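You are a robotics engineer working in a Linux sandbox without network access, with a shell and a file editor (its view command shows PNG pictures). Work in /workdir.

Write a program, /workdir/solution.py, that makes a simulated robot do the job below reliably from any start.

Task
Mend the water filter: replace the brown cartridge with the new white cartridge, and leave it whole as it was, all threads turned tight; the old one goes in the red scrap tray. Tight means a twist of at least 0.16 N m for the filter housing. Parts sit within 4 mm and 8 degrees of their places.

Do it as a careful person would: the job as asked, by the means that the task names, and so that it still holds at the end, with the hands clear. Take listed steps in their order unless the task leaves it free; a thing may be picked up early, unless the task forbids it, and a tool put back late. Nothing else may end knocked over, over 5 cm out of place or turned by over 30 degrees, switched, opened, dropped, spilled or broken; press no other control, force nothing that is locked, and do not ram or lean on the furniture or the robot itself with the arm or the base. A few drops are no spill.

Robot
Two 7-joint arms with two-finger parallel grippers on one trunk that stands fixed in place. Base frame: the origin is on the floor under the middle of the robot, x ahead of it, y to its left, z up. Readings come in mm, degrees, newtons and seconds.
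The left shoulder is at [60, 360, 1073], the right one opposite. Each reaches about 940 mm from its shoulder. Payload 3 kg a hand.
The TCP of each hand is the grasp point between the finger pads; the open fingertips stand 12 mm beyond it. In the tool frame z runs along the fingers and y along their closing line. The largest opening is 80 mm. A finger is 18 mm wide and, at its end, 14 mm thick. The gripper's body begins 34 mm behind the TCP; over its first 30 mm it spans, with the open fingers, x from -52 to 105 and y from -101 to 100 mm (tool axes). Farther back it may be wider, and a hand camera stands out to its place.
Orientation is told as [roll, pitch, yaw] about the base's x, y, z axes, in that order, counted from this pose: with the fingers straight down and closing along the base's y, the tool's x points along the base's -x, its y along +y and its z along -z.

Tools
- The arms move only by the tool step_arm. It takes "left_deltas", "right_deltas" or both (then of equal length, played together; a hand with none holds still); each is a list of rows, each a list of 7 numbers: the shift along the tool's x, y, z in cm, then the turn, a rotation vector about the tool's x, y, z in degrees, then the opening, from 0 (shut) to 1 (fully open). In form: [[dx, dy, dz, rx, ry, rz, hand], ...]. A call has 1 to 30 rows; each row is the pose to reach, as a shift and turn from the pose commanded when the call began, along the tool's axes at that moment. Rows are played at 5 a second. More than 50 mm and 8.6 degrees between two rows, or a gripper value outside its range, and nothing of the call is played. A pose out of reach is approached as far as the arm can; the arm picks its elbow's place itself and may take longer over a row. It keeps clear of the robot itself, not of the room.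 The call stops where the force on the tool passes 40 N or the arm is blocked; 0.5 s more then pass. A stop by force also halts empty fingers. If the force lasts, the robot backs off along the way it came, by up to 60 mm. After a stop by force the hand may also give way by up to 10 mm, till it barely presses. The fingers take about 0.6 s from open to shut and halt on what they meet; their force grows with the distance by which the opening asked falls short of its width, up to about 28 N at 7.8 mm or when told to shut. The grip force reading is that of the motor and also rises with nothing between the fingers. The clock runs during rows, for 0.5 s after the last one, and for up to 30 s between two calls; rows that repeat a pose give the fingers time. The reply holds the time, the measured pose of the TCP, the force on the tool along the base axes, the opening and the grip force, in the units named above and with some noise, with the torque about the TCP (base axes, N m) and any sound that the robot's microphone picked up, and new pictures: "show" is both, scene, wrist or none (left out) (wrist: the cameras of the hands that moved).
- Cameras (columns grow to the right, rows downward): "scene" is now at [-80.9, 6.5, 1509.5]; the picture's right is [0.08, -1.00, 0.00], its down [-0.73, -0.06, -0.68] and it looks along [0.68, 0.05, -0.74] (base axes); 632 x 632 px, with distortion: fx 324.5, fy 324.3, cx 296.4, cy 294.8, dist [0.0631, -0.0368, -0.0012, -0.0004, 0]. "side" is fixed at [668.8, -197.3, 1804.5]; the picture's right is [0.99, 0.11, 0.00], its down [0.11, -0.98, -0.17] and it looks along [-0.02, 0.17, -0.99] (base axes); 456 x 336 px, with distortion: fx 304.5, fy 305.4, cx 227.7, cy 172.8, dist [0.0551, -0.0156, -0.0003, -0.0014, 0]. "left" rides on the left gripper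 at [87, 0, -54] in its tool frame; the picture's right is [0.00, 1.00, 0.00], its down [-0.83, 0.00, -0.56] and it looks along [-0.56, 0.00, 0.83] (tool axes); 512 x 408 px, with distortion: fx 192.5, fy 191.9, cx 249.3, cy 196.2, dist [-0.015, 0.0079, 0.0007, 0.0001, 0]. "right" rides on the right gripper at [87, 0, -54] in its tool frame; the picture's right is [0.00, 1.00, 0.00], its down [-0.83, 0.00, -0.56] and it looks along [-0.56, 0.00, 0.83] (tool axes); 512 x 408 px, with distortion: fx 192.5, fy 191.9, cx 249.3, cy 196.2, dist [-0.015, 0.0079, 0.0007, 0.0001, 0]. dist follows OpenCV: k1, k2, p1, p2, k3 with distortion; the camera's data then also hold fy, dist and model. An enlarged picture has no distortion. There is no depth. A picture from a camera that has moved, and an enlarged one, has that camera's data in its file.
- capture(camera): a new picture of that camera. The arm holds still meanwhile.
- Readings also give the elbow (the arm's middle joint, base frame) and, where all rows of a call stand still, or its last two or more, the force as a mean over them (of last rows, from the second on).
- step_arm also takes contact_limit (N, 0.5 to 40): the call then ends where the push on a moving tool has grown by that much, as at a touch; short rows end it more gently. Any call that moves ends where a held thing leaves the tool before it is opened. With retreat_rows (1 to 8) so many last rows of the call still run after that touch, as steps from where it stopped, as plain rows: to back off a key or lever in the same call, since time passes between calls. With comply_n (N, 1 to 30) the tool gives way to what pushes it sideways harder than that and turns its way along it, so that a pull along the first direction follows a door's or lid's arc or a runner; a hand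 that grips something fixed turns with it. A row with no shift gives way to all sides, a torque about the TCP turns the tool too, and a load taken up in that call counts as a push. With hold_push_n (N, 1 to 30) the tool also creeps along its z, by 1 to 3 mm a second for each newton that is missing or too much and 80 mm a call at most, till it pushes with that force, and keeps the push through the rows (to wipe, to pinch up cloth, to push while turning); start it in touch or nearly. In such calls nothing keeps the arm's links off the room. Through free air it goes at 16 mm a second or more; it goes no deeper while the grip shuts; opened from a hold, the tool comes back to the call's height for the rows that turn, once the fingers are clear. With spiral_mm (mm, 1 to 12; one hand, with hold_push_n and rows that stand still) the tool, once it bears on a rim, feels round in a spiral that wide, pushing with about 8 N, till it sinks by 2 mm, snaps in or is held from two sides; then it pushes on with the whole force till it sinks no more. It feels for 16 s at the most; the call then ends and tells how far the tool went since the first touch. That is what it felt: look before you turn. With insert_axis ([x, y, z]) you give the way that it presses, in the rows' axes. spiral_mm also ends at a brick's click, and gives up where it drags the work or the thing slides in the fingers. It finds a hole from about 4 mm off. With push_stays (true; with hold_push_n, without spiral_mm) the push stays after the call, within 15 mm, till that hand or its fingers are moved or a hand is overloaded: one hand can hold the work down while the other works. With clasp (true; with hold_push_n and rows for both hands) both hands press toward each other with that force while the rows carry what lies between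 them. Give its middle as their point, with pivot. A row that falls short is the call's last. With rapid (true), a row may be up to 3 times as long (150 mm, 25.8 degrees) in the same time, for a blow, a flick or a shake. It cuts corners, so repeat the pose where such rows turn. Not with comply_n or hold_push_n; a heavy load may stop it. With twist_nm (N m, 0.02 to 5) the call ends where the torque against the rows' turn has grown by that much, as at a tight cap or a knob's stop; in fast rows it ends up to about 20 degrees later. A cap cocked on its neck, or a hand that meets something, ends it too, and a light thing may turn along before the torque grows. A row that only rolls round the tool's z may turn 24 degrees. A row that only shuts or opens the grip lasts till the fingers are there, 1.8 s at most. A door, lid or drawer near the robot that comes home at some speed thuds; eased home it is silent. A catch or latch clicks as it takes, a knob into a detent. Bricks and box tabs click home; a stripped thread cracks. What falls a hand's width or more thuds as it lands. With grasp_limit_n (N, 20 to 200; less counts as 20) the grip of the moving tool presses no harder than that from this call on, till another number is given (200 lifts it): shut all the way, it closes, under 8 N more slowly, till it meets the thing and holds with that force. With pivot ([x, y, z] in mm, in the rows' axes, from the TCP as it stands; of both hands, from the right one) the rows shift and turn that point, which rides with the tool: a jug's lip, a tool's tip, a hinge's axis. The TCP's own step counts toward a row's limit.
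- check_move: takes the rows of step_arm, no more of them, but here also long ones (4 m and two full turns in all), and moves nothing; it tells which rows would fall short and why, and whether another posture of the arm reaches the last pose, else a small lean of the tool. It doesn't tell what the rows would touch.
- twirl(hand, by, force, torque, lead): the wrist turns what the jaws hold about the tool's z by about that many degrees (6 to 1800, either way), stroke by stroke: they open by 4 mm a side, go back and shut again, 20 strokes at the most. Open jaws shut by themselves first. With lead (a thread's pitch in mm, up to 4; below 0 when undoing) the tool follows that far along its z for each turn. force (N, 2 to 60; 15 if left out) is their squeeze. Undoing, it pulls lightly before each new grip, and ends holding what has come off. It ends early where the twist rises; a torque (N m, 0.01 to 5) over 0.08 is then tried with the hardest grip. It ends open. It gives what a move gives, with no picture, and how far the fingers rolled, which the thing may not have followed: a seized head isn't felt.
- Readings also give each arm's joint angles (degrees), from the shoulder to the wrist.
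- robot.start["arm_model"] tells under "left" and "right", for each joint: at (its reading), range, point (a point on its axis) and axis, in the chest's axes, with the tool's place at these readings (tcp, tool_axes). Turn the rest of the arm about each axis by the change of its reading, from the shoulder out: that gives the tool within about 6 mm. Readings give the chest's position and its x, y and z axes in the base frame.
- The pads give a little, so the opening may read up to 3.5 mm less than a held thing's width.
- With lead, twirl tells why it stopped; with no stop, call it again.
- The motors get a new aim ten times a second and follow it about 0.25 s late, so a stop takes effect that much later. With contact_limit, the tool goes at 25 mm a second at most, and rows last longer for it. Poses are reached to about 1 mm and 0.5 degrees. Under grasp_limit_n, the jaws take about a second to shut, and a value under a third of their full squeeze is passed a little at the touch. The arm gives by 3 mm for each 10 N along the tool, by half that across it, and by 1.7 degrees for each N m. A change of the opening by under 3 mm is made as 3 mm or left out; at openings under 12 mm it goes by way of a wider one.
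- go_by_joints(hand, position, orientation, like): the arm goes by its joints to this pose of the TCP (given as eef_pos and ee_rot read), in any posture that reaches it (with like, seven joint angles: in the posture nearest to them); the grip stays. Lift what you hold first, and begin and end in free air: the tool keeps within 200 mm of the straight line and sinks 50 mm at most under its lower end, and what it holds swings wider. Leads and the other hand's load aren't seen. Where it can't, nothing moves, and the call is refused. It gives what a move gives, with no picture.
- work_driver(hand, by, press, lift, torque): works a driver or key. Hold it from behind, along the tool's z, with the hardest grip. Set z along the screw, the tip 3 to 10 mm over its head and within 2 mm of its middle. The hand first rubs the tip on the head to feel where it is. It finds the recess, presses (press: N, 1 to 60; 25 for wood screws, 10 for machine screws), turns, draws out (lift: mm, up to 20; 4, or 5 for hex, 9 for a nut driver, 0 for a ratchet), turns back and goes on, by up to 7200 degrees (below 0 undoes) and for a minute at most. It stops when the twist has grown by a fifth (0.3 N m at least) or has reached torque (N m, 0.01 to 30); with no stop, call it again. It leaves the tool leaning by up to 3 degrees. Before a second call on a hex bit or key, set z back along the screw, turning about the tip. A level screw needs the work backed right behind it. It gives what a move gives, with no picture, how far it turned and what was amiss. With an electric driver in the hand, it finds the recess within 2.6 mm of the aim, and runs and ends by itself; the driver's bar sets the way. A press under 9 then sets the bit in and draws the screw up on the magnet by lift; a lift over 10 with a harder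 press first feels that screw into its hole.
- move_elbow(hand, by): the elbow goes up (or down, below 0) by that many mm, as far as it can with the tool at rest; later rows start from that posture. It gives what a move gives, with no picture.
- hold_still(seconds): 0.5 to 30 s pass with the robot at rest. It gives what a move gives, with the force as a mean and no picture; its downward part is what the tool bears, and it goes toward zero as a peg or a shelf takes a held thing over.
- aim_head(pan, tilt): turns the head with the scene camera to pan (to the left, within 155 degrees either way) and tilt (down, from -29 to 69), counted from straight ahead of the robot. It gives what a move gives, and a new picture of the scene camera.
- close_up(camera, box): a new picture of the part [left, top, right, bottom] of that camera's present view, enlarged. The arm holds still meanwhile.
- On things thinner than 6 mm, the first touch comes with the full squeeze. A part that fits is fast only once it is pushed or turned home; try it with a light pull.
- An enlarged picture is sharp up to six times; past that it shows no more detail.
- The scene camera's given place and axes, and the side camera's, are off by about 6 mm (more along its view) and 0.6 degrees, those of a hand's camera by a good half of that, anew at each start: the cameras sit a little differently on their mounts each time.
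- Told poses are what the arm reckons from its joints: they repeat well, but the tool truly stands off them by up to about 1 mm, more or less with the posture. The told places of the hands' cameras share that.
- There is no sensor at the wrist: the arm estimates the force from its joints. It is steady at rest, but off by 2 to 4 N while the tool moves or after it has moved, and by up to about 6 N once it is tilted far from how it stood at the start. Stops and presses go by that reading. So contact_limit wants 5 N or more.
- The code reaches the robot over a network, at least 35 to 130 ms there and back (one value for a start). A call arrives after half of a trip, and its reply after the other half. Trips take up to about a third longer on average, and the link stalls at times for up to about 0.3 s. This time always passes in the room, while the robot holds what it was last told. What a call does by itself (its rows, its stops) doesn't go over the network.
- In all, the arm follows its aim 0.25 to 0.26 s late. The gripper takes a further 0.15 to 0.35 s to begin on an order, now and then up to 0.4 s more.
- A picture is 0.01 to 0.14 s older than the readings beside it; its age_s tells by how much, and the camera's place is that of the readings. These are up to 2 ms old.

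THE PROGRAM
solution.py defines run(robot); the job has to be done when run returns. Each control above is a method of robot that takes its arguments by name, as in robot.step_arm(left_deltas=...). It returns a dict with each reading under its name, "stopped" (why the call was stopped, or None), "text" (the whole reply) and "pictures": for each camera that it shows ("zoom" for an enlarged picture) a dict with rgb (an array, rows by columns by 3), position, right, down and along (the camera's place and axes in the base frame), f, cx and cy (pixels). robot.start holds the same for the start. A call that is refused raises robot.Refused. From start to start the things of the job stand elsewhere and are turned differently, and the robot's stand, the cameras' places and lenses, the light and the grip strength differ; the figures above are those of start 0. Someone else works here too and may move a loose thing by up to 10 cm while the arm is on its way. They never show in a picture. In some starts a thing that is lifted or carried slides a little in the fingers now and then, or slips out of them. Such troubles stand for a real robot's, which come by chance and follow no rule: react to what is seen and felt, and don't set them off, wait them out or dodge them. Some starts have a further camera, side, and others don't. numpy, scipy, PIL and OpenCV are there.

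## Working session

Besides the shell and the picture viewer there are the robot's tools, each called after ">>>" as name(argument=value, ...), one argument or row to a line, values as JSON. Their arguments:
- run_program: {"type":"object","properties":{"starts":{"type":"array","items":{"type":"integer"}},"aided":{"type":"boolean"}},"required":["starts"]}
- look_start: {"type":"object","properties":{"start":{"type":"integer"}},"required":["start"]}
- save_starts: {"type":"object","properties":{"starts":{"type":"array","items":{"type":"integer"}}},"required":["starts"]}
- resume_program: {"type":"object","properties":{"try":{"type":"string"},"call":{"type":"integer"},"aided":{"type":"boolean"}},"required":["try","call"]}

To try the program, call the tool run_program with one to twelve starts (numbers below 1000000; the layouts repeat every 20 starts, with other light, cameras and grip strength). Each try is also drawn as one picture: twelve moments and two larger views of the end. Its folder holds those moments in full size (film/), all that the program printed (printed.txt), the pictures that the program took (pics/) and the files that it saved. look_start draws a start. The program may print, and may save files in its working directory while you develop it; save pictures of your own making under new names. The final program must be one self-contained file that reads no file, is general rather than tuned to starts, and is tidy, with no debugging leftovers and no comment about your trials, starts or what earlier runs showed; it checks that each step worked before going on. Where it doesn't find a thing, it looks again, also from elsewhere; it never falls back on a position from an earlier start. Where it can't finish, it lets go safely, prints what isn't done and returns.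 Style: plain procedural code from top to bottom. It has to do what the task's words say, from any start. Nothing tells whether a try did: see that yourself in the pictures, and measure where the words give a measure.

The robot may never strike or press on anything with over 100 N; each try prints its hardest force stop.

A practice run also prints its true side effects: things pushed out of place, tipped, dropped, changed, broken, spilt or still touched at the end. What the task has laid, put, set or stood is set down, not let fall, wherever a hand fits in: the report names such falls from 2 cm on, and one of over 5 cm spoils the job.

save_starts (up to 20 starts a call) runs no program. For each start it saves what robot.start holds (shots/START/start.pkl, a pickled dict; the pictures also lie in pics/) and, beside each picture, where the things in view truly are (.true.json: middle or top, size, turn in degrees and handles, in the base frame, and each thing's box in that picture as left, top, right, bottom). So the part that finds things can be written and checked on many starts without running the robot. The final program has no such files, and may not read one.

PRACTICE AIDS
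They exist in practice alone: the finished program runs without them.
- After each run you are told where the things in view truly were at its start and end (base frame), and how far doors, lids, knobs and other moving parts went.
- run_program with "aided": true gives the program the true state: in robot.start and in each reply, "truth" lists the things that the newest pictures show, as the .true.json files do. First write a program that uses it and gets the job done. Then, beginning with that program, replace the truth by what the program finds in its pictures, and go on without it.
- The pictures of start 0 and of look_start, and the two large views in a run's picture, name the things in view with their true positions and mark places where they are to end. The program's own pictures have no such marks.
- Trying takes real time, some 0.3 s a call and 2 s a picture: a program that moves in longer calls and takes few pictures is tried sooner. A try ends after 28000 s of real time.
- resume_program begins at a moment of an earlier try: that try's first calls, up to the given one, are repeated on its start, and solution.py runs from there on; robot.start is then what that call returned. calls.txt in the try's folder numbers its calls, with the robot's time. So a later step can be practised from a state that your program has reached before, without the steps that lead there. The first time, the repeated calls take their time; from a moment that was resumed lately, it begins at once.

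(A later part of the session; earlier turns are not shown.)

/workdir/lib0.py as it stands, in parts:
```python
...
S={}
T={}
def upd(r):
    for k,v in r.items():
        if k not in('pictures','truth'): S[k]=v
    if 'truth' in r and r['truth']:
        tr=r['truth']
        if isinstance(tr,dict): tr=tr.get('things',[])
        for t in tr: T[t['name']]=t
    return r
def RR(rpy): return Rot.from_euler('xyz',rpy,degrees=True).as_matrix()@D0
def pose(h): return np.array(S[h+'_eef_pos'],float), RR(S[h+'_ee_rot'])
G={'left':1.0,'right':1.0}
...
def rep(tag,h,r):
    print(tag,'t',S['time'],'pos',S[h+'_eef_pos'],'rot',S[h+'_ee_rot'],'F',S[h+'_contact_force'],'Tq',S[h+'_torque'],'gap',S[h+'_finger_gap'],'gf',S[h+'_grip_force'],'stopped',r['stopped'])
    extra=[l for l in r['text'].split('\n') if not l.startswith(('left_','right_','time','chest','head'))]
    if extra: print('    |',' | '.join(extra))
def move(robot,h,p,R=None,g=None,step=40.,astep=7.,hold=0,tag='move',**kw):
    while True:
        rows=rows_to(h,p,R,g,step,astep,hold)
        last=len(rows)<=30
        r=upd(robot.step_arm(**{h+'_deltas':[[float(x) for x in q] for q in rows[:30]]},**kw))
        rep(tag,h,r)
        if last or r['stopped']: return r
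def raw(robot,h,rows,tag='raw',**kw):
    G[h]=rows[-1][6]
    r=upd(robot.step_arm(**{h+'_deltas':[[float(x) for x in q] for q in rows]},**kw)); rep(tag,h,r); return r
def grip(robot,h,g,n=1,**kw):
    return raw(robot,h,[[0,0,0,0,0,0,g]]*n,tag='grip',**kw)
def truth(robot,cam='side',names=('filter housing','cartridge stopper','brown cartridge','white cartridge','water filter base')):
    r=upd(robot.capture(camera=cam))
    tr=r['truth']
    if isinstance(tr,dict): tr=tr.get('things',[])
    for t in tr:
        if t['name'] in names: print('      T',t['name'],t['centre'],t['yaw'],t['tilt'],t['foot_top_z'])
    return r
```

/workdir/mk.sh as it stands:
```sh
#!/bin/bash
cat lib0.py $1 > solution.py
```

```bash
cd /workdir; grep -v '      T' runs/003_start0/printed.txt | head -24; cat runs/003_start0/calls.txt | cut -c1-150; ls runs/003_start0/pics | grep png | head -8
cat > mont.py <<'E'
import sys
from PIL import Image, ImageDraw
fs=sys.argv[2:]; n=int(sys.argv[1])
ims=[Image.open(f).convert('RGB') for f in fs]
w=max(i.width for i in ims); h=max(i.height for i in ims)
W=Image.new('RGB',(w*min(n,len(ims)),h*((len(ims)+n-1)//n)))
for k,i in enumerate(ims):
    ImageDraw.Draw(i).text((3,3),fs[k].split('/')[-1],fill=(255,255,0))
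    W.paste(i,((k%n)*w,(k//n)*h))
W.save('/tmp/m.png')
E
python3 mont.py 2 $(ls runs/003_start0/pics/00[1-4]*.png)
```

```text
<class 'list'>
move t 1.8 pos [616.0, 22.9, 999.6] rot [0.1, 0.1, 0.1] F [-0.5, -0.3, 0.6] Tq [0.03, 0.12, 0.11] gap 79.9 gf 0.0 stopped None
    | left joints allow a turn about the tool's z of: [270.0, -90.0]
move t 2.6 pos [616.1, 22.5, 960.8] rot [0.0, -0.1, 0.0] F [-1.9, -0.2, 0.5] Tq [0.03, 0.01, 0.09] gap 79.9 gf 0.0 stopped None
    | left joints allow a turn about the tool's z of: [270.0, -90.0]
move t 4.0 pos [615.5, 22.9, 904.3] rot [0.0, 0.0, 0.0] F [-0.7, 0.1, 2.4] Tq [-0.02, 0.02, 0.14] gap 79.9 gf 0.0 stopped None
    | left joints allow a turn about the tool's z of: [270.0, -90.0]
grip t 5.6 pos [615.5, 22.9, 904.6] rot [0.0, 0.0, 0.0] F [-1.1, -0.2, 0.9] Tq [0.01, 0.05, 0.1] gap 55.8 gf 27.4 stopped None
    | left joints allow a turn about the tool's z of: [270.0, -90.0]
raw t 7.4 pos [615.6, 22.8, 904.7] rot [0.0, 0.0, 14.4] F [-2.5, -2.3, 2.1] Tq [0.04, 0.08, -0.05] gap 55.8 gf 27.4 stopped None
    | left joints allow a turn about the tool's z of: [290.0, -100.0]
raw t 9.2 pos [615.4, 22.8, 905.1] rot [0.0, 0.0, 29.6] F [-2.4, -1.8, -0.2] Tq [0.03, -0.03, 0.12] gap 55.8 gf 28.0 stopped None
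    | left joints allow a turn about the tool's z of: [300.0, -60.0]
raw t 10.9 pos [615.5, 22.7, 905.2] rot [0.0, 0.0, 44.9] F [-3.8, -1.1, 1.0] Tq [-0.01, -0.01, 0.22] gap 55.8 gf 27.3 stopped None
    | left joints allow a turn about the tool's z of: [320.0, -70.0]
raw t 12.7 pos [615.5, 22.7, 905.3] rot [0.0, 0.0, 59.9] F [-0.5, -2.2, 0.8] Tq [-0.04, 0.12, 0.09] gap 55.8 gf 28.7 stopped None
    | left joints allow a turn about the tool's z of: [330.0, -30.0]
twirl t 43.0 pos [615.3, 23.5, 906.9] rot [0.0, -0.1, -60.0] F [-0.2, 0.1, 0.2] Tq [-0.09, 0.0, 0.2] gap 71.0 gf 0.1 stopped None
    | fingers rolled: -180.0 | strokes: 3
twirl t 66.0 pos [615.7, 23.1, 908.2] rot [0.0, -0.3, -59.7] F [-0.3, 0.2, 0.2] Tq [0.07, 0.06, 0.21] gap 70.0 gf 0.1 stopped None
    | fingers rolled: -180.0 | strokes: 3
twirl t 89.1 pos [615.9, 22.8, 910.1] rot [0.4, -0.6, -59.6] F [-0.7, -0.7, 0.0] Tq [0.23, 0.09, 0.13] gap 70.0 gf 0.1 stopped None
    | fingers rolled: -180.0 | strokes: 3
1 1.8 s step_arm
2 2.6 s step_arm
3 2.8 s close_up
4 4.0 s step_arm
5 5.6 s step_arm
6 5.8 s capture
7 7.4 s step_arm
8 7.5 s capture
9 9.2 s step_arm
10 9.3 s capture
11 10.9 s step_arm
12 11.0 s capture
13 12.7 s step_arm
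14 12.8 s capture
15 43.0 s twirl
16 43.1 s capture
17 66.0 s twirl
18 66.1 s capture
19 89.1 s twirl
20 89.2 s capture
000_left.png
000_right.png
000_scene.png
000_side.png
001_left.png
002_left.png
003_zoom.png
004_left.png
```

View /tmp/m.png

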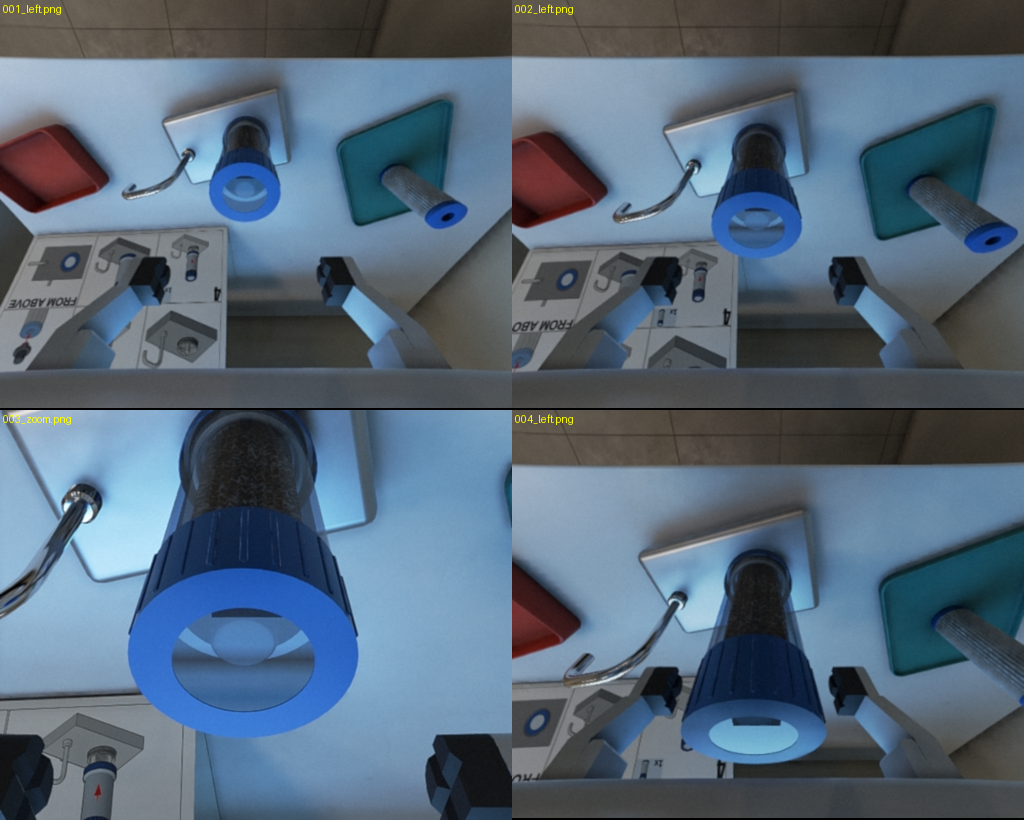

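```bash
cd /workdir; cat > e2.py <<'E'
def run(robot):
    upd(robot.start)
    h='left'
    truth(robot,'scene')
    c=np.array(T['filter housing']['centre'])
    r=upd(robot.twirl(hand=h,by=-720,force=25,lead=-3)); rep('twirl',h,r)
    truth(robot,'scene')
    if S[h+'_finger_gap']>60: return
    G[h]=0
    p,R=pose(h)
    move(robot,h,p+[0,0,20],None,step=5,contact_limit=10)
    truth(robot,'scene')
    move(robot,h,p+[0,0,150],None,step=15,show='both')
    truth(robot,'scene')
    r=upd(robot.hold_still(seconds=1)); rep('still',h,r)
    robot.close_up(camera='scene', box=[270,210,370,310])
E
./mk.sh e2.py
```

```text
(no output)
```

>>> resume_program(
  try="003_start0",
  call=20,
  aided=true,
)

```text
start 0: the program ran to its end; ended at 148 s after 9 calls; force stops 0; side effects: filter housing is still touched; picture: runs/004_start0/film.png
truly, at the start (base frame, mm): water filter base middle [635.0, -18.0, 815.0], turned -76.0 degrees; white cartridge middle [686.0, 276.0, 811.0], turned -65.0 degrees; cartridge stopper middle [616.0, 23.0, 899.0], turned -76.0 degrees; filter housing middle [616.0, 23.0, 852.0], turned -76.0 degrees; brown cartridge middle [616.0, 23.0, 838.0], turned -76.0 degrees; filter scrap top [674.0, -308.0, 754.0], turned -71.0 degrees; teal tray middle [686.0, 276.0, 756.0], turned -65.0 degrees; red scrap tray middle [674.0, -308.0, 767.0], turned -71.0 degrees
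truly, at the end (base frame, mm): water filter base middle [635.0, -18.0, 815.0], turned -76.0 degrees; white cartridge middle [686.0, 276.0, 811.0], turned -65.0 degrees; cartridge stopper middle [616.0, 23.0, 899.0], turned -76.0 degrees; filter housing middle [616.0, 24.0, 1017.0], turned 116.0 degrees; brown cartridge middle [616.0, 23.0, 838.0], turned -76.0 degrees; filter scrap top [674.0, -308.0, 754.0], turned -71.0 degrees; teal tray middle [686.0, 276.0, 756.0], turned -65.0 degrees; red scrap tray middle [674.0, -308.0, 767.0], turned -71.0 degrees
      T water filter base [635.0, -18.0, 815.0] -76.0 0 [750.0, 880.0]
      T white cartridge [686.0, 276.0, 811.0] -65.0 0 [754.0, 869.0]
      T cartridge stopper [616.0, 23.0, 899.0] -76.0 0 [884.0, 915.0]
      T filter housing [616.0, 23.0, 857.0] 166.0 0 [786.0, 927.0]
      T brown cartridge [616.0, 23.0, 838.0] -76.0 0 [781.0, 896.0]
twirl t 141.5 pos [614.5, 23.9, 921.4] rot [0.1, -0.2, 70.9] F [0.6, 0.1, -1.5] Tq [-0.08, 0.09, -0.02] gap 55.1 gf 24.8 stopped it has come off its thread and is still held
    | fingers rolled: -670.0 | strokes: 5 | stopped: it has come off its thread and is still held
      T water filter base [635.0, -18.0, 815.0] -76.0 0 [750.0, 880.0]
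      T white cartridge [686.0, 276.0, 811.0] -65.0 0 [754.0, 869.0]
      T cartridge stopper [616.0, 23.0, 899.0] -76.0 0 [884.0, 915.0]
      T filter housing [615.0, 24.0, 867.0] 116.0 1 [796.0, 938.0]
      T brown cartridge [616.0, 23.0, 838.0] -76.0 0 [781.0, 896.0]
move t 143.2 pos [614.3, 24.2, 942.1] rot [0.1, -0.2, 70.9] F [-0.2, -0.1, -1.9] Tq [0.05, 0.04, 0.15] gap 55.1 gf 25.1 stopped None
    | left joints allow a turn about the tool's z of: [340.0, -20.0]
      T water filter base [635.0, -18.0, 815.0] -76.0 0 [750.0, 880.0]
      T white cartridge [686.0, 276.0, 811.0] -65.0 0 [754.0, 869.0]
      T cartridge stopper [616.0, 23.0, 899.0] -76.0 0 [884.0, 915.0]
      T filter housing [615.0, 24.0, 888.0] 116.0 1 [816.0, 959.0]
      T brown cartridge [616.0, 23.0, 838.0] -76.0 0 [781.0, 896.0]
move t 145.8 pos [614.5, 24.3, 1070.8] rot [0.1, -0.2, 70.9] F [-1.2, 0.0, -1.2] Tq [-0.04, -0.14, -0.05] gap 55.1 gf 25.4 stopped None
    | left joints allow a turn about the tool's z of: [320.0, -20.0]
      T water filter base [635.0, -18.0, 815.0] -76.0 0 [750.0, 880.0]
      T white cartridge [686.0, 276.0, 811.0] -65.0 0 [754.0, 869.0]
      T cartridge stopper [616.0, 23.0, 899.0] -76.0 0 [884.0, 915.0]
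      T filter housing [616.0, 24.0, 1017.0] 116.0 1 [946.0, 1088.0]
      T brown cartridge [616.0, 23.0, 838.0] -76.0 0 [781.0, 896.0]
still t 147.6 pos [614.8, 24.3, 1071.1] rot [0.1, -0.2, 70.9] F [-1.1, 0.5, -1.0] Tq [-0.13, -0.1, -0.07] gap 55.1 gf 25.1 stopped None
```

```bash
cd /workdir; cat > e3.py <<'E'
def run(robot):
    upd(robot.start)
    h='left'; G[h]=0
    truth(robot,'scene')
    c=np.array(T['brown cartridge']['centre'])
    move(robot,h,[850,200,1070],RR([0,0,0]))
    move(robot,h,[850,200,885],RR([0,0,0]),step=25)
    move(robot,h,[850,200,865],RR([0,0,0]),step=3,contact_limit=5)
    truth(robot,'scene')
    grip(robot,h,1,n=3)
    move(robot,h,[850,200,960],RR([0,0,0]),step=25,show='wrist')
    move(robot,h,[c[0],c[1],1000],RR([0,0,0]),show='wrist')
    move(robot,h,[c[0],c[1],950],RR([0,0,0]),g=0.5,show='wrist')
    robot.close_up(camera='left',box=[170,130,330,290])
    move(robot,h,[c[0]+50,c[1],900],RR([0,-45,0]),g=1,show='wrist') if 0 else None
    robot.close_up(camera='scene', box=[270,210,370,310])
    move(robot,h,[c[0],c[1],914],RR([0,0,0]),step=15,show='wrist')
    grip(robot,h,0,n=2,grasp_limit_n=40,show='wrist')
    for k in range(5):
        raw(robot,h,[[0,0,-0.1*i,0,0,0,0] for i in range(1,5)]+[[0,0,-0.4,0,0,0,0]]*2)
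        truth(robot,'scene',names=('cartridge stopper','brown cartridge'))
    raw(robot,h,[[0,0,-1*i,0,0,0,0] for i in range(1,3)],show='wrist')
    truth(robot,'scene')
    robot.close_up(camera='scene', box=[270,210,370,310])
E
./mk.sh e3.py
```

```text
(no output)
```

>>> resume_program(
  try="004_start0",
  call=29,
  aided=true,
)

```text
start 0: the program ran to its end; ended at 177 s after 26 calls; force stops 0; side effects: filter plug is still touched; picture: runs/005_start0/film.png
truly, at the start (base frame, mm): water filter base middle [635.0, -18.0, 815.0], turned -76.0 degrees; white cartridge middle [686.0, 276.0, 811.0], turned -65.0 degrees; cartridge stopper middle [616.0, 23.0, 899.0], turned -76.0 degrees; filter housing middle [616.0, 23.0, 852.0], turned -76.0 degrees; brown cartridge middle [616.0, 23.0, 838.0], turned -76.0 degrees; filter scrap top [674.0, -308.0, 754.0], turned -71.0 degrees; teal tray middle [686.0, 276.0, 756.0], turned -65.0 degrees; red scrap tray middle [674.0, -308.0, 767.0], turned -71.0 degrees
truly, at the end (base frame, mm): water filter base middle [635.0, -18.0, 815.0], turned -76.0 degrees; white cartridge middle [686.0, 276.0, 811.0], turned -65.0 degrees; cartridge stopper middle [615.0, 23.0, 939.0], turned -76.0 degrees; filter housing middle [847.0, 199.0, 820.0], turned 45.0 degrees; brown cartridge middle [616.0, 23.0, 838.0], turned -76.0 degrees; filter scrap top [674.0, -308.0, 754.0], turned -71.0 degrees; teal tray middle [686.0, 276.0, 756.0], turned -65.0 degrees; red scrap tray middle [674.0, -308.0, 767.0], turned -71.0 degrees; water filter leaflet middle [917.0, -222.0, 883.0], turned -87.0 degrees
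e
    | left joints allow a turn about the tool's z of: [270.0, -120.0]
grip t 165.0 pos [615.9, 23.1, 913.8] rot [0.2, 0.1, 0.0] F [-0.4, -0.4, 2.1] Tq [-0.11, 0.08, 0.2] gap 17.2 gf 27.9 stopped None
    | left joints allow a turn about the tool's z of: [270.0, -120.0]
raw t 167.6 pos [615.1, 23.0, 917.2] rot [0.2, 0.1, 0.0] F [0.3, -0.3, 0.8] Tq [-0.04, 0.16, 0.34] gap 17.2 gf 27.5 stopped None
    | left joints allow a turn about the tool's z of: [270.0, -120.0]
      T cartridge stopper [615.0, 23.0, 903.0] -76.0 0 [887.0, 918.0]
      T brown cartridge [616.0, 23.0, 839.0] -76.0 0 [781.0, 896.0]
raw t 169.6 pos [615.1, 22.8, 921.1] rot [0.2, 0.1, 0.0] F [-0.5, -0.2, -0.7] Tq [-0.05, 0.04, 0.2] gap 17.2 gf 27.4 stopped None
    | left joints allow a turn about the tool's z of: [270.0, -120.0]
      T cartridge stopper [615.0, 23.0, 907.0] -76.0 0 [891.0, 922.0]
      T brown cartridge [616.0, 23.0, 839.0] -76.0 0 [781.0, 896.0]
raw t 171.5 pos [615.1, 22.3, 925.5] rot [0.2, 0.1, 0.0] F [-0.1, -0.5, 0.4] Tq [0.1, 0.04, 0.03] gap 17.2 gf 28.0 stopped None
    | left joints allow a turn about the tool's z of: [270.0, -120.0]
      T cartridge stopper [615.0, 22.0, 911.0] -76.0 0 [896.0, 927.0]
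      T brown cartridge [616.0, 23.0, 838.0] -76.0 0 [781.0, 896.0]
raw t 173.5 pos [615.1, 22.4, 929.5] rot [0.2, 0.1, 0.0] F [-0.4, -0.6, -1.1] Tq [0.05, -0.08, -0.09] gap 17.2 gf 28.0 stopped None
    | left joints allow a turn about the tool's z of: [270.0, -90.0]
      T cartridge stopper [615.0, 22.0, 915.0] -76.0 0 [900.0, 931.0]
      T brown cartridge [616.0, 23.0, 838.0] -76.0 0 [781.0, 896.0]
raw t 175.4 pos [615.1, 22.5, 933.4] rot [0.2, 0.1, 0.0] F [0.6, -0.6, -1.2] Tq [0.02, 0.1, -0.05] gap 17.2 gf 28.1 stopped None
    | left joints allow a turn about the tool's z of: [270.0, -90.0]
      T cartridge stopper [615.0, 23.0, 919.0] -76.0 0 [904.0, 935.0]
      T brown cartridge [616.0, 23.0, 838.0] -76.0 0 [781.0, 896.0]
raw t 176.6 pos [614.7, 22.7, 953.0] rot [0.2, 0.1, 0.0] F [-1.0, -0.8, 0.5] Tq [0.05, 0.0, 0.03] gap 17.2 gf 28.0 stopped None
    | left joints allow a turn about the tool's z of: [270.0, -90.0]
      T water filter base [635.0, -18.0, 815.0] -76.0 0 [750.0, 880.0]
      T white cartridge [686.0, 276.0, 811.0] -65.0 0 [754.0, 869.0]
      T cartridge stopper [615.0, 23.0, 939.0] -76.0 0 [924.0, 955.0]
      T filter housing [847.0, 199.0, 820.0] 45.0 0 [750.0, 891.0]
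      T brown cartridge [616.0, 23.0, 838.0] -76.0 0 [781.0, 896.0]
```

```bash
cd /workdir; grep -v -e '      T' -e 'joints allow' runs/005_start0/printed.txt | head -12; ls runs/005_start0/pics | grep png | tr '\n' ' '; cd runs/005_start0/pics; python3 ../../../mont.py 3 $(ls *zoom.png | tail -3) $(ls *left.png | tail -5| head -3)
```

```text
move t 150.7 pos [815.7, 175.9, 1070.0] rot [-0.2, -0.3, 10.1] F [-0.8, -0.4, 0.2] Tq [0.12, 0.06, 0.14] gap 55.1 gf 24.7 stopped None
move t 153.0 pos [848.7, 199.8, 885.3] rot [0.1, -0.1, -0.2] F [-0.4, -0.9, -1.2] Tq [0.06, 0.03, -0.1] gap 55.1 gf 25.0 stopped None
move t 154.8 pos [849.6, 200.0, 875.6] rot [0.1, 0.3, -0.1] F [-0.3, -1.5, 0.7] Tq [0.18, -0.08, 0.22] gap 55.1 gf 24.6 stopped stopped in row 6 (left hand): the force on the tool changed by as much as was asked; the commanded pose now lies on the row's line, as far along as the tool got
grip t 156.4 pos [849.6, 199.9, 875.5] rot [0.1, 0.3, -0.1] F [-0.3, -1.5, 0.4] Tq [0.15, -0.07, 0.22] gap 79.9 gf 0.1 stopped None
move t 157.6 pos [847.7, 200.2, 928.6] rot [0.1, 0.2, -0.1] F [-0.5, -0.8, 0.7] Tq [0.05, 0.15, 0.01] gap 79.9 gf 0.0 stopped None
move t 161.1 pos [617.3, 22.9, 999.9] rot [0.1, -0.1, 0.0] F [0.1, -0.3, 0.3] Tq [0.05, 0.24, 0.09] gap 79.9 gf 0.2 stopped None
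move t 162.1 pos [616.2, 23.3, 950.3] rot [-0.4, -0.1, 0.0] F [-0.4, -0.4, 1.0] Tq [0.01, 0.08, 0.26] gap 39.9 gf 0.1 stopped None
move t 163.6 pos [616.0, 23.1, 913.8] rot [0.2, 0.1, 0.0] F [-0.5, -0.4, 2.0] Tq [-0.11, 0.05, 0.22] gap 39.9 gf 0.1 stopped None
grip t 165.0 pos [615.9, 23.1, 913.8] rot [0.2, 0.1, 0.0] F [-0.4, -0.4, 2.1] Tq [-0.11, 0.08, 0.2] gap 17.2 gf 27.9 stopped None
raw t 167.6 pos [615.1, 23.0, 917.2] rot [0.2, 0.1, 0.0] F [0.3, -0.3, 0.8] Tq [-0.04, 0.16, 0.34] gap 17.2 gf 27.5 stopped None
raw t 169.6 pos [615.1, 22.8, 921.1] rot [0.2, 0.1, 0.0] F [-0.5, -0.2, -0.7] Tq [-0.05, 0.04, 0.2] gap 17.2 gf 27.4 stopped None
raw t 171.5 pos [615.1, 22.3, 925.5] rot [0.2, 0.1, 0.0] F [-0.1, -0.5, 0.4] Tq [0.1, 0.04, 0.03] gap 17.2 gf 28.0 stopped None
038_zoom.png 039_scene.png 043_scene.png 045_left.png 046_left.png 047_left.png 048_zoom.png 049_zoom.png 050_left.png 052_left.png 054_scene.png 056_scene.png 058_scene.png 060_scene.png 062_scene.png 063_left.png 064_scene.png 065_zoom.png 
```

View /tmp/m.png

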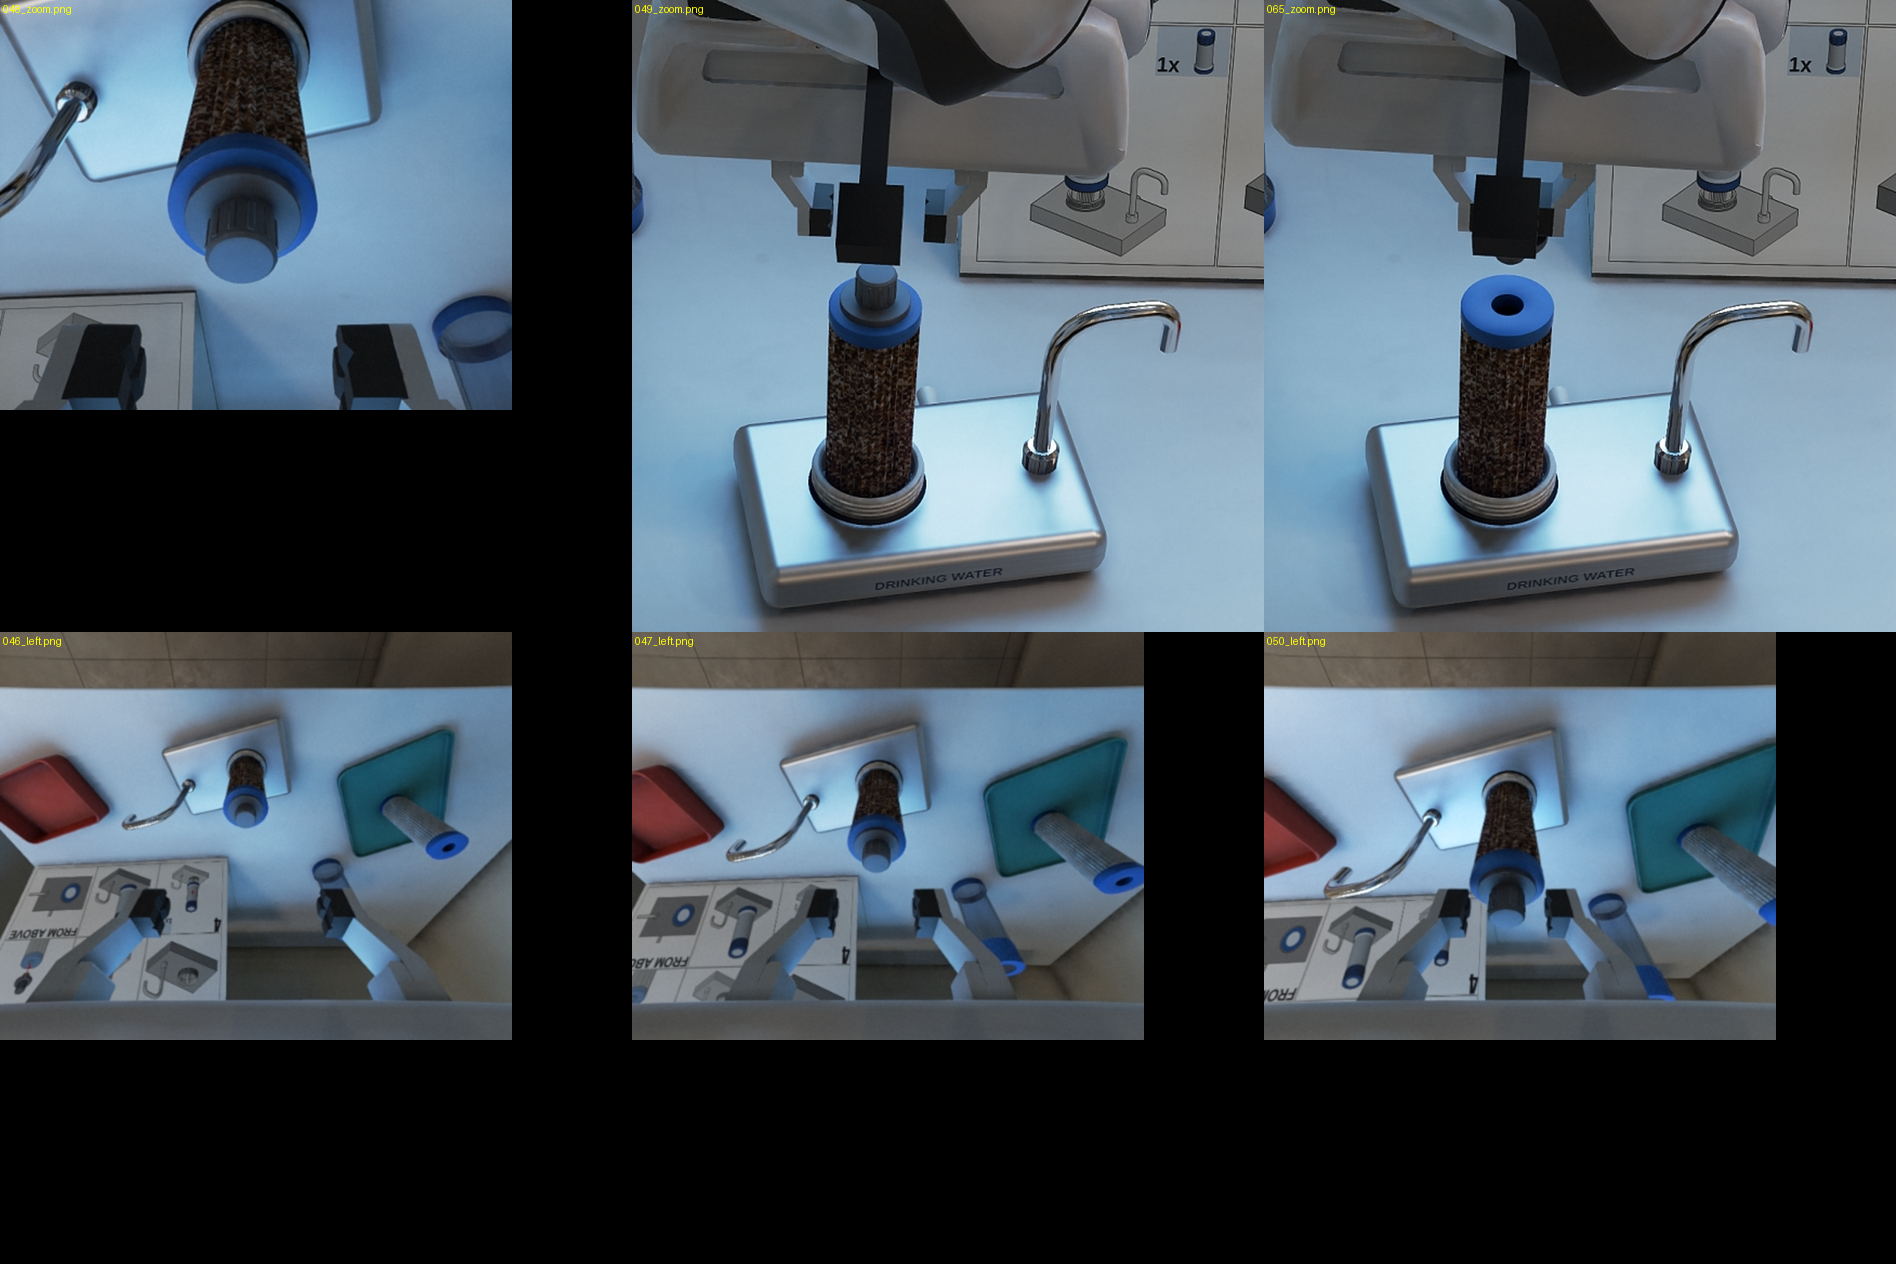

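```bash
cd /workdir; cat > e4.py <<'E'
def run(robot):
    upd(robot.start)
    h='left'; G[h]=0
    truth(robot,'scene')
    c=np.array(T['brown cartridge']['centre']); w=np.array(T['white cartridge']['centre']); red=np.array(T['red scrap tray']['centre'])
    move(robot,h,[w[0],w[1],950],RR([0,0,0]))
    move(robot,h,[w[0],w[1],905],RR([0,0,0]),step=15,show='wrist')
    robot.close_up(camera='left',box=[170,200,330,360])
    for k in range(6):
        raw(robot,h,[[0,0,0.1*i,0,0,0,0] for i in range(1,5)]+[[0,0,0.4,0,0,0,0]]*2,contact_limit=10)
        truth(robot,'scene',names=('cartridge stopper','white cartridge'))
        if S['stopped']: break
    grip(robot,h,0.5,n=2)
    move(robot,h,[w[0],w[1],1000],RR([0,0,0]),step=25)
    h='right'
    move(robot,h,[c[0],c[1],1000],RR([0,0,0]),show='wrist')
    move(robot,h,[c[0],c[1],880],RR([0,0,0]),step=25,show='wrist')
    grip(robot,h,0,n=2,grasp_limit_n=40,show='wrist')
    for k in range(5):
        raw(robot,h,[[0,0,-0.1*i,0,0,0,0] for i in range(1,5)]+[[0,0,-0.4,0,0,0,0]]*2)
        truth(robot,'scene',names=('water filter base','brown cartridge'))
    move(robot,h,[c[0],c[1],930],RR([0,0,0]),step=15,show='wrist')
    robot.close_up(camera='scene', box=[280,250,340,310])
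    move(robot,h,[c[0],c[1],1010],RR([0,0,0]),step=25,show='wrist')
    move(robot,h,[red[0],red[1],1010],RR([0,0,0]),step=35,show='wrist')
    move(robot,h,[red[0],red[1],865],RR([0,0,0]),step=25,show='wrist')
    move(robot,h,[red[0],red[1],845],RR([0,0,0]),step=3,contact_limit=6)
    grip(robot,h,1,n=2)
    move(robot,h,[red[0],red[1],1000],RR([0,0,0]),step=25,show='wrist')
    truth(robot,'scene')
    robot.close_up(camera='scene', box=[280,250,340,310])
    h='left'
    move(robot,h,[c[0],c[1],900],RR([0,0,0]),g=1,step=25) if 0 else None
    move(robot,h,[c[0],c[1],1000],RR([0,0,0]),g=1)
    move(robot,h,[c[0],c[1],900],RR([0,0,0]),g=1,show='wrist')
    robot.close_up(camera='left',box=[200,110,300,210])
    move(robot,h,[c[0],c[1],1000],RR([0,0,0]),g=1)
    move(robot,h,[w[0],w[1],1000],RR([0,0,0]),g=1)
E
./mk.sh e4.py
```

```text
(no output)
```

>>> resume_program(
  try="005_start0",
  call=55,
  aided=true,
)

```text
start 0: the program ran to its end; ended at 232 s after 46 calls; force stops 0; side effects: none; picture: runs/006_start0/film.png
truly, at the start (base frame, mm): water filter base middle [635.0, -18.0, 815.0], turned -76.0 degrees; white cartridge middle [686.0, 276.0, 811.0], turned -65.0 degrees; cartridge stopper middle [616.0, 23.0, 899.0], turned -76.0 degrees; filter housing middle [616.0, 23.0, 852.0], turned -76.0 degrees; brown cartridge middle [616.0, 23.0, 838.0], turned -76.0 degrees; filter scrap top [674.0, -308.0, 754.0], turned -71.0 degrees; teal tray middle [686.0, 276.0, 756.0], turned -65.0 degrees; red scrap tray middle [674.0, -308.0, 767.0], turned -71.0 degrees
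truly, at the end (base frame, mm): water filter base middle [635.0, -18.0, 815.0], turned -76.0 degrees; white cartridge middle [686.0, 276.0, 811.0], turned -65.0 degrees; cartridge stopper middle [686.0, 276.0, 872.0], turned -76.0 degrees; filter housing middle [847.0, 199.0, 820.0], turned 45.0 degrees; brown cartridge middle [673.0, -308.0, 811.0], turned -76.0 degrees; filter scrap top [674.0, -308.0, 754.0], turned -71.0 degrees; red scrap tray middle [674.0, -308.0, 767.0], turned -71.0 degrees; teal tray middle [686.0, 276.0, 756.0], turned -65.0 degrees; water filter leaflet middle [917.0, -222.0, 883.0], turned -87.0 degrees
, -270.0]
move t 216.9 pos [674.7, -307.6, 1011.9] rot [-0.4, 0.0, 0.2] F [-1.5, 0.7, 0.1] Tq [-0.01, -0.09, 0.05] gap 41.9 gf 28.2 stopped None
    | right joints allow a turn about the tool's z of: [120.0, -220.0]
move t 218.8 pos [673.9, -307.9, 865.3] rot [0.0, 0.0, 0.1] F [-2.3, 1.0, 0.3] Tq [-0.26, -0.16, 0.13] gap 41.9 gf 28.2 stopped None
    | right joints allow a turn about the tool's z of: [150.0, -250.0]
move t 220.7 pos [673.6, -307.4, 852.1] rot [0.0, 0.1, 0.1] F [-2.4, -0.2, 1.8] Tq [-0.08, -0.25, 0.08] gap 41.9 gf 28.0 stopped stopped in row 6 (right hand): the force on the tool changed by as much as was asked; the commanded pose now lies on the row's line, as far along as the tool got
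    | right joints allow a turn about the tool's z of: [150.0, -250.0] | stopped in row 6 (right hand): the force on the tool changed by as much as was asked; the commanded pose now lies on the row's line, as far along as the tool got
grip t 222.3 pos [673.5, -307.4, 852.1] rot [0.0, 0.1, 0.1] F [-2.4, -0.2, 1.6] Tq [-0.09, -0.22, 0.08] gap 79.9 gf 0.0 stopped None
    | right joints allow a turn about the tool's z of: [150.0, -250.0]
move t 224.1 pos [674.2, -308.1, 1000.3] rot [0.0, -0.1, -0.4] F [-4.2, 0.6, 0.2] Tq [-0.19, -0.33, 0.08] gap 79.9 gf 0.1 stopped None
    | right joints allow a turn about the tool's z of: [120.0, -220.0]
      T water filter base [635.0, -18.0, 815.0] -76.0 0 [750.0, 880.0]
      T white cartridge [686.0, 276.0, 811.0] -65.0 0 [754.0, 869.0]
      T cartridge stopper [686.0, 276.0, 872.0] -76.0 0 [857.0, 888.0]
      T filter housing [847.0, 199.0, 820.0] 45.0 0 [750.0, 891.0]
      T brown cartridge [673.0, -308.0, 811.0] -76.0 0 [754.0, 869.0]
move t 226.4 pos [616.3, 22.8, 999.9] rot [0.0, 0.3, 0.1] F [-0.7, 1.1, -0.5] Tq [0.03, 0.1, 0.0] gap 79.9 gf 0.1 stopped None
    | left joints allow a turn about the tool's z of: [270.0, -90.0]
move t 227.7 pos [616.5, 23.0, 900.8] rot [-0.1, -0.2, 0.1] F [-0.3, 0.3, 0.8] Tq [0.05, 0.22, 0.16] gap 79.9 gf 0.1 stopped None
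    | left joints allow a turn about the tool's z of: [270.0, -120.0]
move t 229.0 pos [615.4, 23.1, 999.8] rot [0.0, -0.2, 0.1] F [0.6, -0.6, -0.2] Tq [0.01, 0.43, 0.01] gap 79.9 gf 0.0 stopped None
    | left joints allow a turn about the tool's z of: [270.0, -90.0]
move t 231.9 pos [687.2, 274.9, 1000.2] rot [0.3, 0.0, -0.4] F [-0.2, -0.1, 1.1] Tq [0.07, 0.09, 0.1] gap 79.9 gf 0.0 stopped None
    | left joints allow a turn about the tool's z of: [250.0, -120.0]
```

```bash
cd /workdir; grep -v -e 'joints allow' runs/006_start0/printed.txt | cut -c1-170| sed -n 6,50p; ls runs/006_start0/pics | grep png | tr '\n' ' '; cd runs/006_start0/pics; python3 ../../../mont.py 2 $(ls *zoom.png | tail -4)
```

```text
move t 179.1 pos [685.6, 276.1, 949.8] rot [0.1, 0.2, 0.0] F [-0.2, -0.7, -0.3] Tq [-0.01, 0.11, 0.25] gap 17.2 gf 27.9 stopped None
move t 180.3 pos [686.1, 276.0, 905.5] rot [-0.2, -0.4, 0.0] F [-0.5, -0.3, 1.4] Tq [0.03, 0.14, 0.25] gap 17.2 gf 28.2 stopped None
raw t 182.2 pos [685.9, 276.1, 901.4] rot [-0.2, -0.3, 0.0] F [0.0, -0.7, 0.9] Tq [0.0, 0.1, 0.31] gap 17.2 gf 27.4 stopped None
      T white cartridge [686.0, 276.0, 811.0] -65.0 0 [754.0, 869.0]
      T cartridge stopper [686.0, 276.0, 887.0] -76.0 1 [871.0, 903.0]
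raw t 184.2 pos [686.1, 276.1, 897.7] rot [-0.2, -0.3, 0.0] F [-1.2, -0.2, 1.6] Tq [0.06, 0.18, 0.22] gap 17.2 gf 27.6 stopped None
      T white cartridge [686.0, 276.0, 811.0] -65.0 0 [754.0, 869.0]
      T cartridge stopper [686.0, 276.0, 883.0] -76.0 1 [868.0, 899.0]
raw t 186.2 pos [685.9, 276.1, 894.0] rot [-0.2, -0.3, 0.0] F [-1.7, -0.2, 1.1] Tq [0.04, 0.0, 0.22] gap 17.2 gf 28.0 stopped None
      T white cartridge [686.0, 276.0, 811.0] -65.0 0 [754.0, 869.0]
      T cartridge stopper [686.0, 276.0, 880.0] -76.0 1 [864.0, 895.0]
raw t 188.1 pos [686.1, 276.2, 889.5] rot [-0.2, -0.3, 0.0] F [-0.6, -0.5, 1.0] Tq [0.01, 0.13, 0.25] gap 17.2 gf 27.7 stopped None
      T white cartridge [686.0, 276.0, 812.0] -65.0 0 [754.0, 869.0]
      T cartridge stopper [686.0, 276.0, 875.0] -76.0 1 [860.0, 891.0]
raw t 190.1 pos [686.3, 276.3, 886.9] rot [-0.2, -0.3, 0.0] F [0.0, -0.5, 2.8] Tq [0.02, 0.24, 0.16] gap 17.2 gf 27.8 stopped None
      T white cartridge [686.0, 276.0, 811.0] -65.0 0 [754.0, 869.0]
      T cartridge stopper [686.0, 276.0, 873.0] -76.0 1 [857.0, 888.0]
raw t 192.1 pos [686.7, 276.2, 886.7] rot [-0.1, -0.5, 0.0] F [-0.6, -0.2, 10.6] Tq [0.16, 0.2, 0.16] gap 17.2 gf 28.6 stopped None
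      T white cartridge [686.0, 276.0, 811.0] -65.0 0 [754.0, 869.0]
      T cartridge stopper [686.0, 276.0, 872.0] -76.0 0 [857.0, 888.0]
grip t 194.1 pos [686.4, 276.3, 886.7] rot [-0.1, -0.5, 0.0] F [0.2, -0.8, 1.2] Tq [0.14, 0.16, 0.13] gap 39.9 gf 0.0 stopped None
move t 195.7 pos [685.8, 275.6, 994.8] rot [-0.1, 0.3, 0.0] F [-0.3, 0.0, -0.2] Tq [-0.04, -0.02, 0.31] gap 39.9 gf 0.0 stopped None
move t 197.9 pos [615.5, 23.0, 1000.5] rot [0.0, 0.0, 0.0] F [-2.4, 2.1, 1.8] Tq [-0.2, -0.07, 0.24] gap 79.9 gf 0.1 stopped None
move t 199.6 pos [616.2, 23.2, 879.0] rot [0.1, 0.0, 0.0] F [-3.4, -0.3, 0.5] Tq [-0.06, -0.29, 0.05] gap 79.9 gf 0.1 stopped None
grip t 201.7 pos [616.2, 23.1, 879.1] rot [0.1, 0.0, 0.0] F [-3.6, -0.2, 0.6] Tq [-0.06, -0.37, 0.04] gap 41.9 gf 28.1 stopped None
raw t 203.5 pos [616.2, 23.0, 883.1] rot [0.1, -0.1, -0.1] F [-3.4, 1.1, -0.9] Tq [-0.05, -0.28, 0.02] gap 41.9 gf 28.3 stopped None
      T water filter base [635.0, -18.0, 815.0] -76.0 0 [750.0, 880.0]
      T brown cartridge [616.0, 22.0, 842.0] -76.0 0 [785.0, 900.0]
raw t 205.5 pos [616.3, 23.0, 887.1] rot [0.1, 0.0, -0.1] F [-2.7, -0.1, 0.0] Tq [-0.08, -0.2, 0.03] gap 41.9 gf 27.9 stopped None
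      T water filter base [635.0, -18.0, 815.0] -76.0 0 [750.0, 880.0]
      T brown cartridge [616.0, 22.0, 846.0] -76.0 0 [789.0, 904.0]
raw t 207.5 pos [615.9, 22.8, 891.4] rot [0.1, 0.0, -0.1] F [-3.4, 1.2, -0.5] Tq [-0.27, -0.19, 0.03] gap 41.9 gf 28.1 stopped None
      T water filter base [635.0, -18.0, 815.0] -76.0 0 [750.0, 880.0]
      T brown cartridge [616.0, 22.0, 851.0] -76.0 0 [793.0, 908.0]
raw t 209.4 pos [616.1, 22.7, 895.5] rot [0.1, 0.0, -0.1] F [-3.5, 0.4, -0.4] Tq [-0.17, -0.28, 0.03] gap 41.9 gf 28.0 stopped None
      T water filter base [635.0, -18.0, 815.0] -76.0 0 [750.0, 880.0]
      T brown cartridge [616.0, 22.0, 855.0] -76.0 0 [797.0, 912.0]
raw t 211.4 pos [616.3, 22.7, 899.2] rot [0.1, 0.0, -0.1] F [-2.0, 0.9, -0.3] Tq [-0.24, -0.12, 0.08] gap 41.9 gf 27.8 stopped None
      T water filter base [635.0, -18.0, 815.0] -76.0 0 [750.0, 880.0]
      T brown cartridge [616.0, 22.0, 858.0] -76.0 0 [801.0, 916.0]
move t 212.7 pos [615.8, 23.6, 930.0] rot [0.1, 0.0, -0.1] F [-1.7, -0.8, 1.9] Tq [0.09, -0.12, 0.02] gap 41.9 gf 27.8 stopped None
move t 214.3 pos [616.7, 22.7, 1010.0] rot [0.0, 0.0, 0.0] F [-3.1, 0.6, -1.2] Tq [-0.07, -0.18, -0.05] gap 41.9 gf 27.8 stopped None
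move t 216.9 pos [674.7, -307.6, 1011.9] rot [-0.4, 0.0, 0.2] F [-1.5, 0.7, 0.1] Tq [-0.01, -0.09, 0.05] gap 41.9 gf 28.2 stopped None
move t 218.8 pos [673.9, -307.9, 865.3] rot [0.0, 0.0, 0.1] F [-2.3, 1.0, 0.3] Tq [-0.26, -0.16, 0.13] gap 41.9 gf 28.2 stopped None
move t 220.7 pos [673.6, -307.4, 852.1] rot [0.0, 0.1, 0.1] F [-2.4, -0.2, 1.8] Tq [-0.08, -0.25, 0.08] gap 41.9 gf 28.0 stopped stopped in row 6 (right hand): the force 
069_zoom.png 070_scene.png 072_left.png 073_zoom.png 075_scene.png 077_scene.png 079_scene.png 081_scene.png 083_scene.png 085_scene.png 088_right.png 089_right.png 090_right.png 093_scene.png 095_scene.png 097_scene.png 099_scene.png 101_scene.png 102_right.png 103_zoom.png 104_right.png 105_right.png 106_right.png 109_right.png 111_scene.png 112_zoom.png 114_left.png 115_zoom.png 
```

View /tmp/m.png

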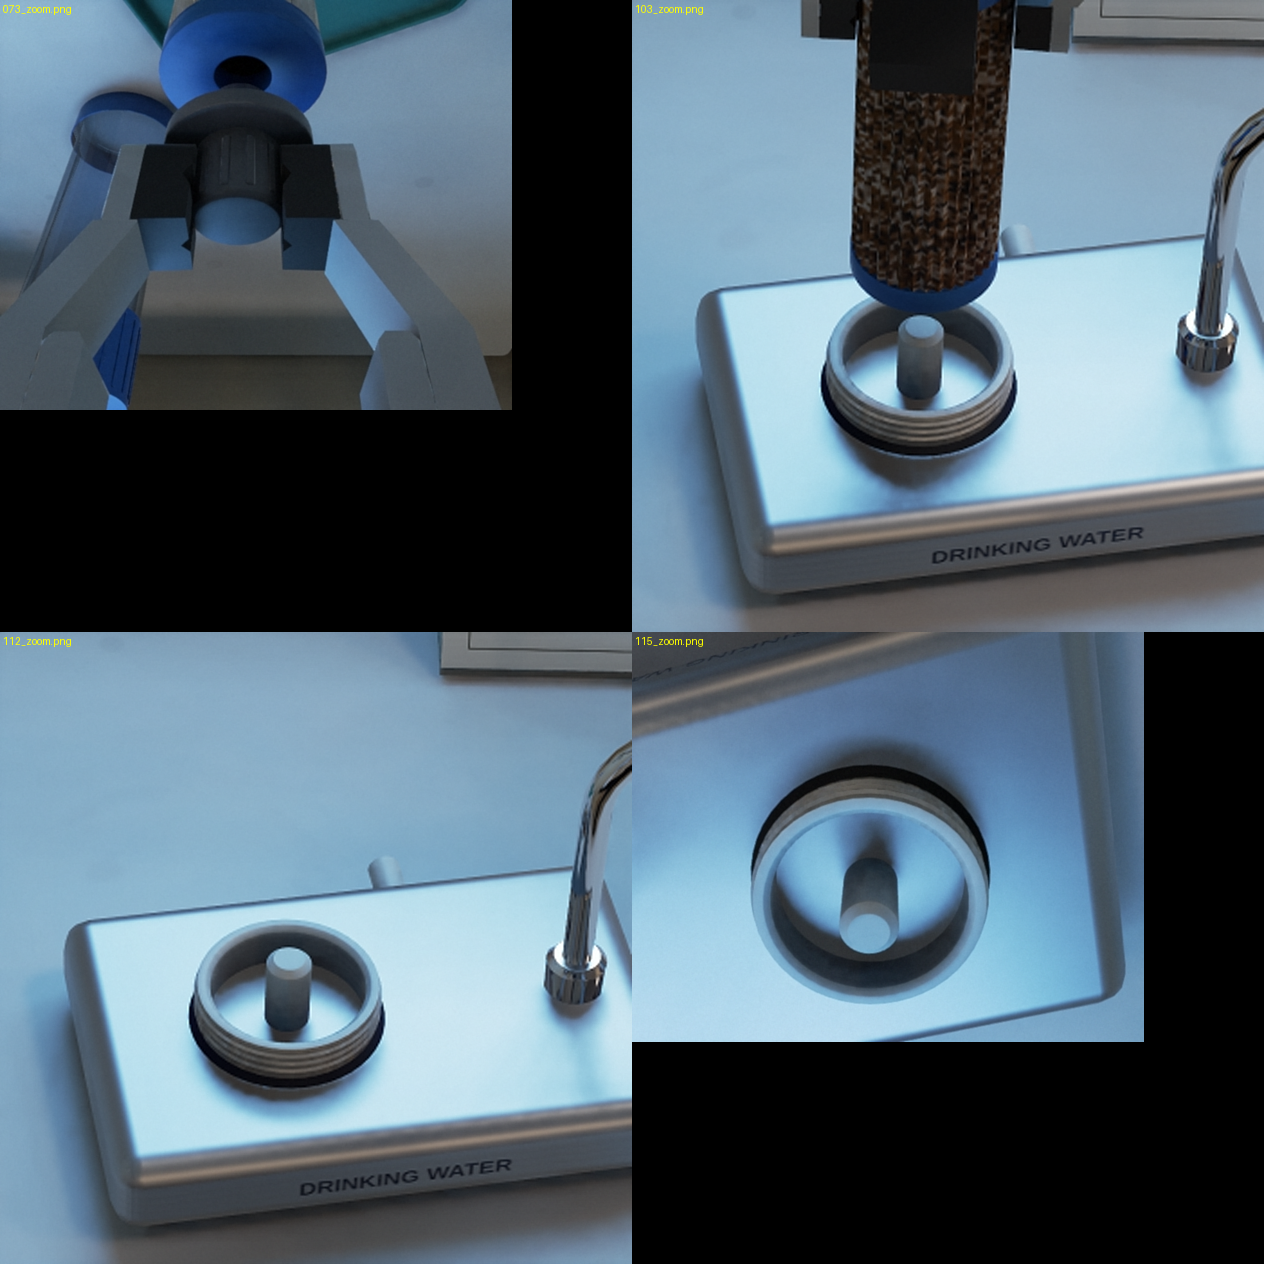

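```bash
cd /workdir; tail -3 runs/006_start0/calls.txt; cat > e5.py <<'E'
def run(robot):
    upd(robot.start)
    h='left'; G[h]=1
    truth(robot,'scene')
    c=np.array([616,23,0.]); w=np.array([686,276,0.]); hs=np.array([847,199,0.])
    move(robot,h,[w[0],w[1],858],RR([0,0,0]),step=25,show='wrist')
    grip(robot,h,0,n=2,grasp_limit_n=40,show='wrist')
    move(robot,h,[w[0],w[1],960],RR([0,0,0]),step=25)
    move(robot,h,[c[0],c[1],960],RR([0,0,0]),step=25)
    move(robot,h,[c[0],c[1],920],RR([0,0,0]),step=15,show='wrist')
    truth(robot,'scene')
    for k in range(6):
        raw(robot,h,[[0,0,0.2*i,0,0,0,0] for i in range(1,5)]+[[0,0,0.8,0,0,0,0]]*2,contact_limit=8)
        truth(robot,'scene',names=('cartridge stopper','white cartridge'))
        if S['stopped']: break
    grip(robot,h,1,n=2)
    move(robot,h,[c[0],c[1],1000],RR([0,0,0]),step=25)
    move(robot,h,[hs[0]-60,hs[1],950],RR([0,0,0]),show='wrist')
    move(robot,h,[hs[0],hs[1],920],RR([0,0,0]),show='wrist')
    move(robot,h,[hs[0],hs[1],874],RR([0,0,0]),step=20,show='wrist')
    grip(robot,h,0,n=2,grasp_limit_n=40,show='wrist')
    move(robot,h,[hs[0]-10,hs[1],900],RR([0,0,0]),step=20)
    move(robot,h,[hs[0]-80,hs[1]-40,1060],RR([0,0,0]),step=25)
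    move(robot,h,[c[0],c[1],1060],RR([0,0,0]),step=25,show='wrist')
    move(robot,h,[c[0],c[1],1060],RR([0,0,0]),step=25)
    truth(robot,'scene')
    move(robot,h,[c[0],c[1],930],RR([0,0,0]),step=5,contact_limit=8)
    truth(robot,'scene')
    move(robot,h,[c[0],c[1],900],RR([0,0,0]),step=2,contact_limit=8)
    truth(robot,'scene')
    for k in range(3):
        r=upd(robot.twirl(hand=h,by=720,force=25,lead=3,torque=0.3)); rep('twirl',h,r)
        truth(robot,'scene')
        if r['stopped']: break
    move(robot,h,[c[0],c[1],1000],None,g=1,step=25)
E
./mk.sh e5.py
```

```text
99 227.8 s close_up
100 229.0 s step_arm
101 231.9 s step_arm
```

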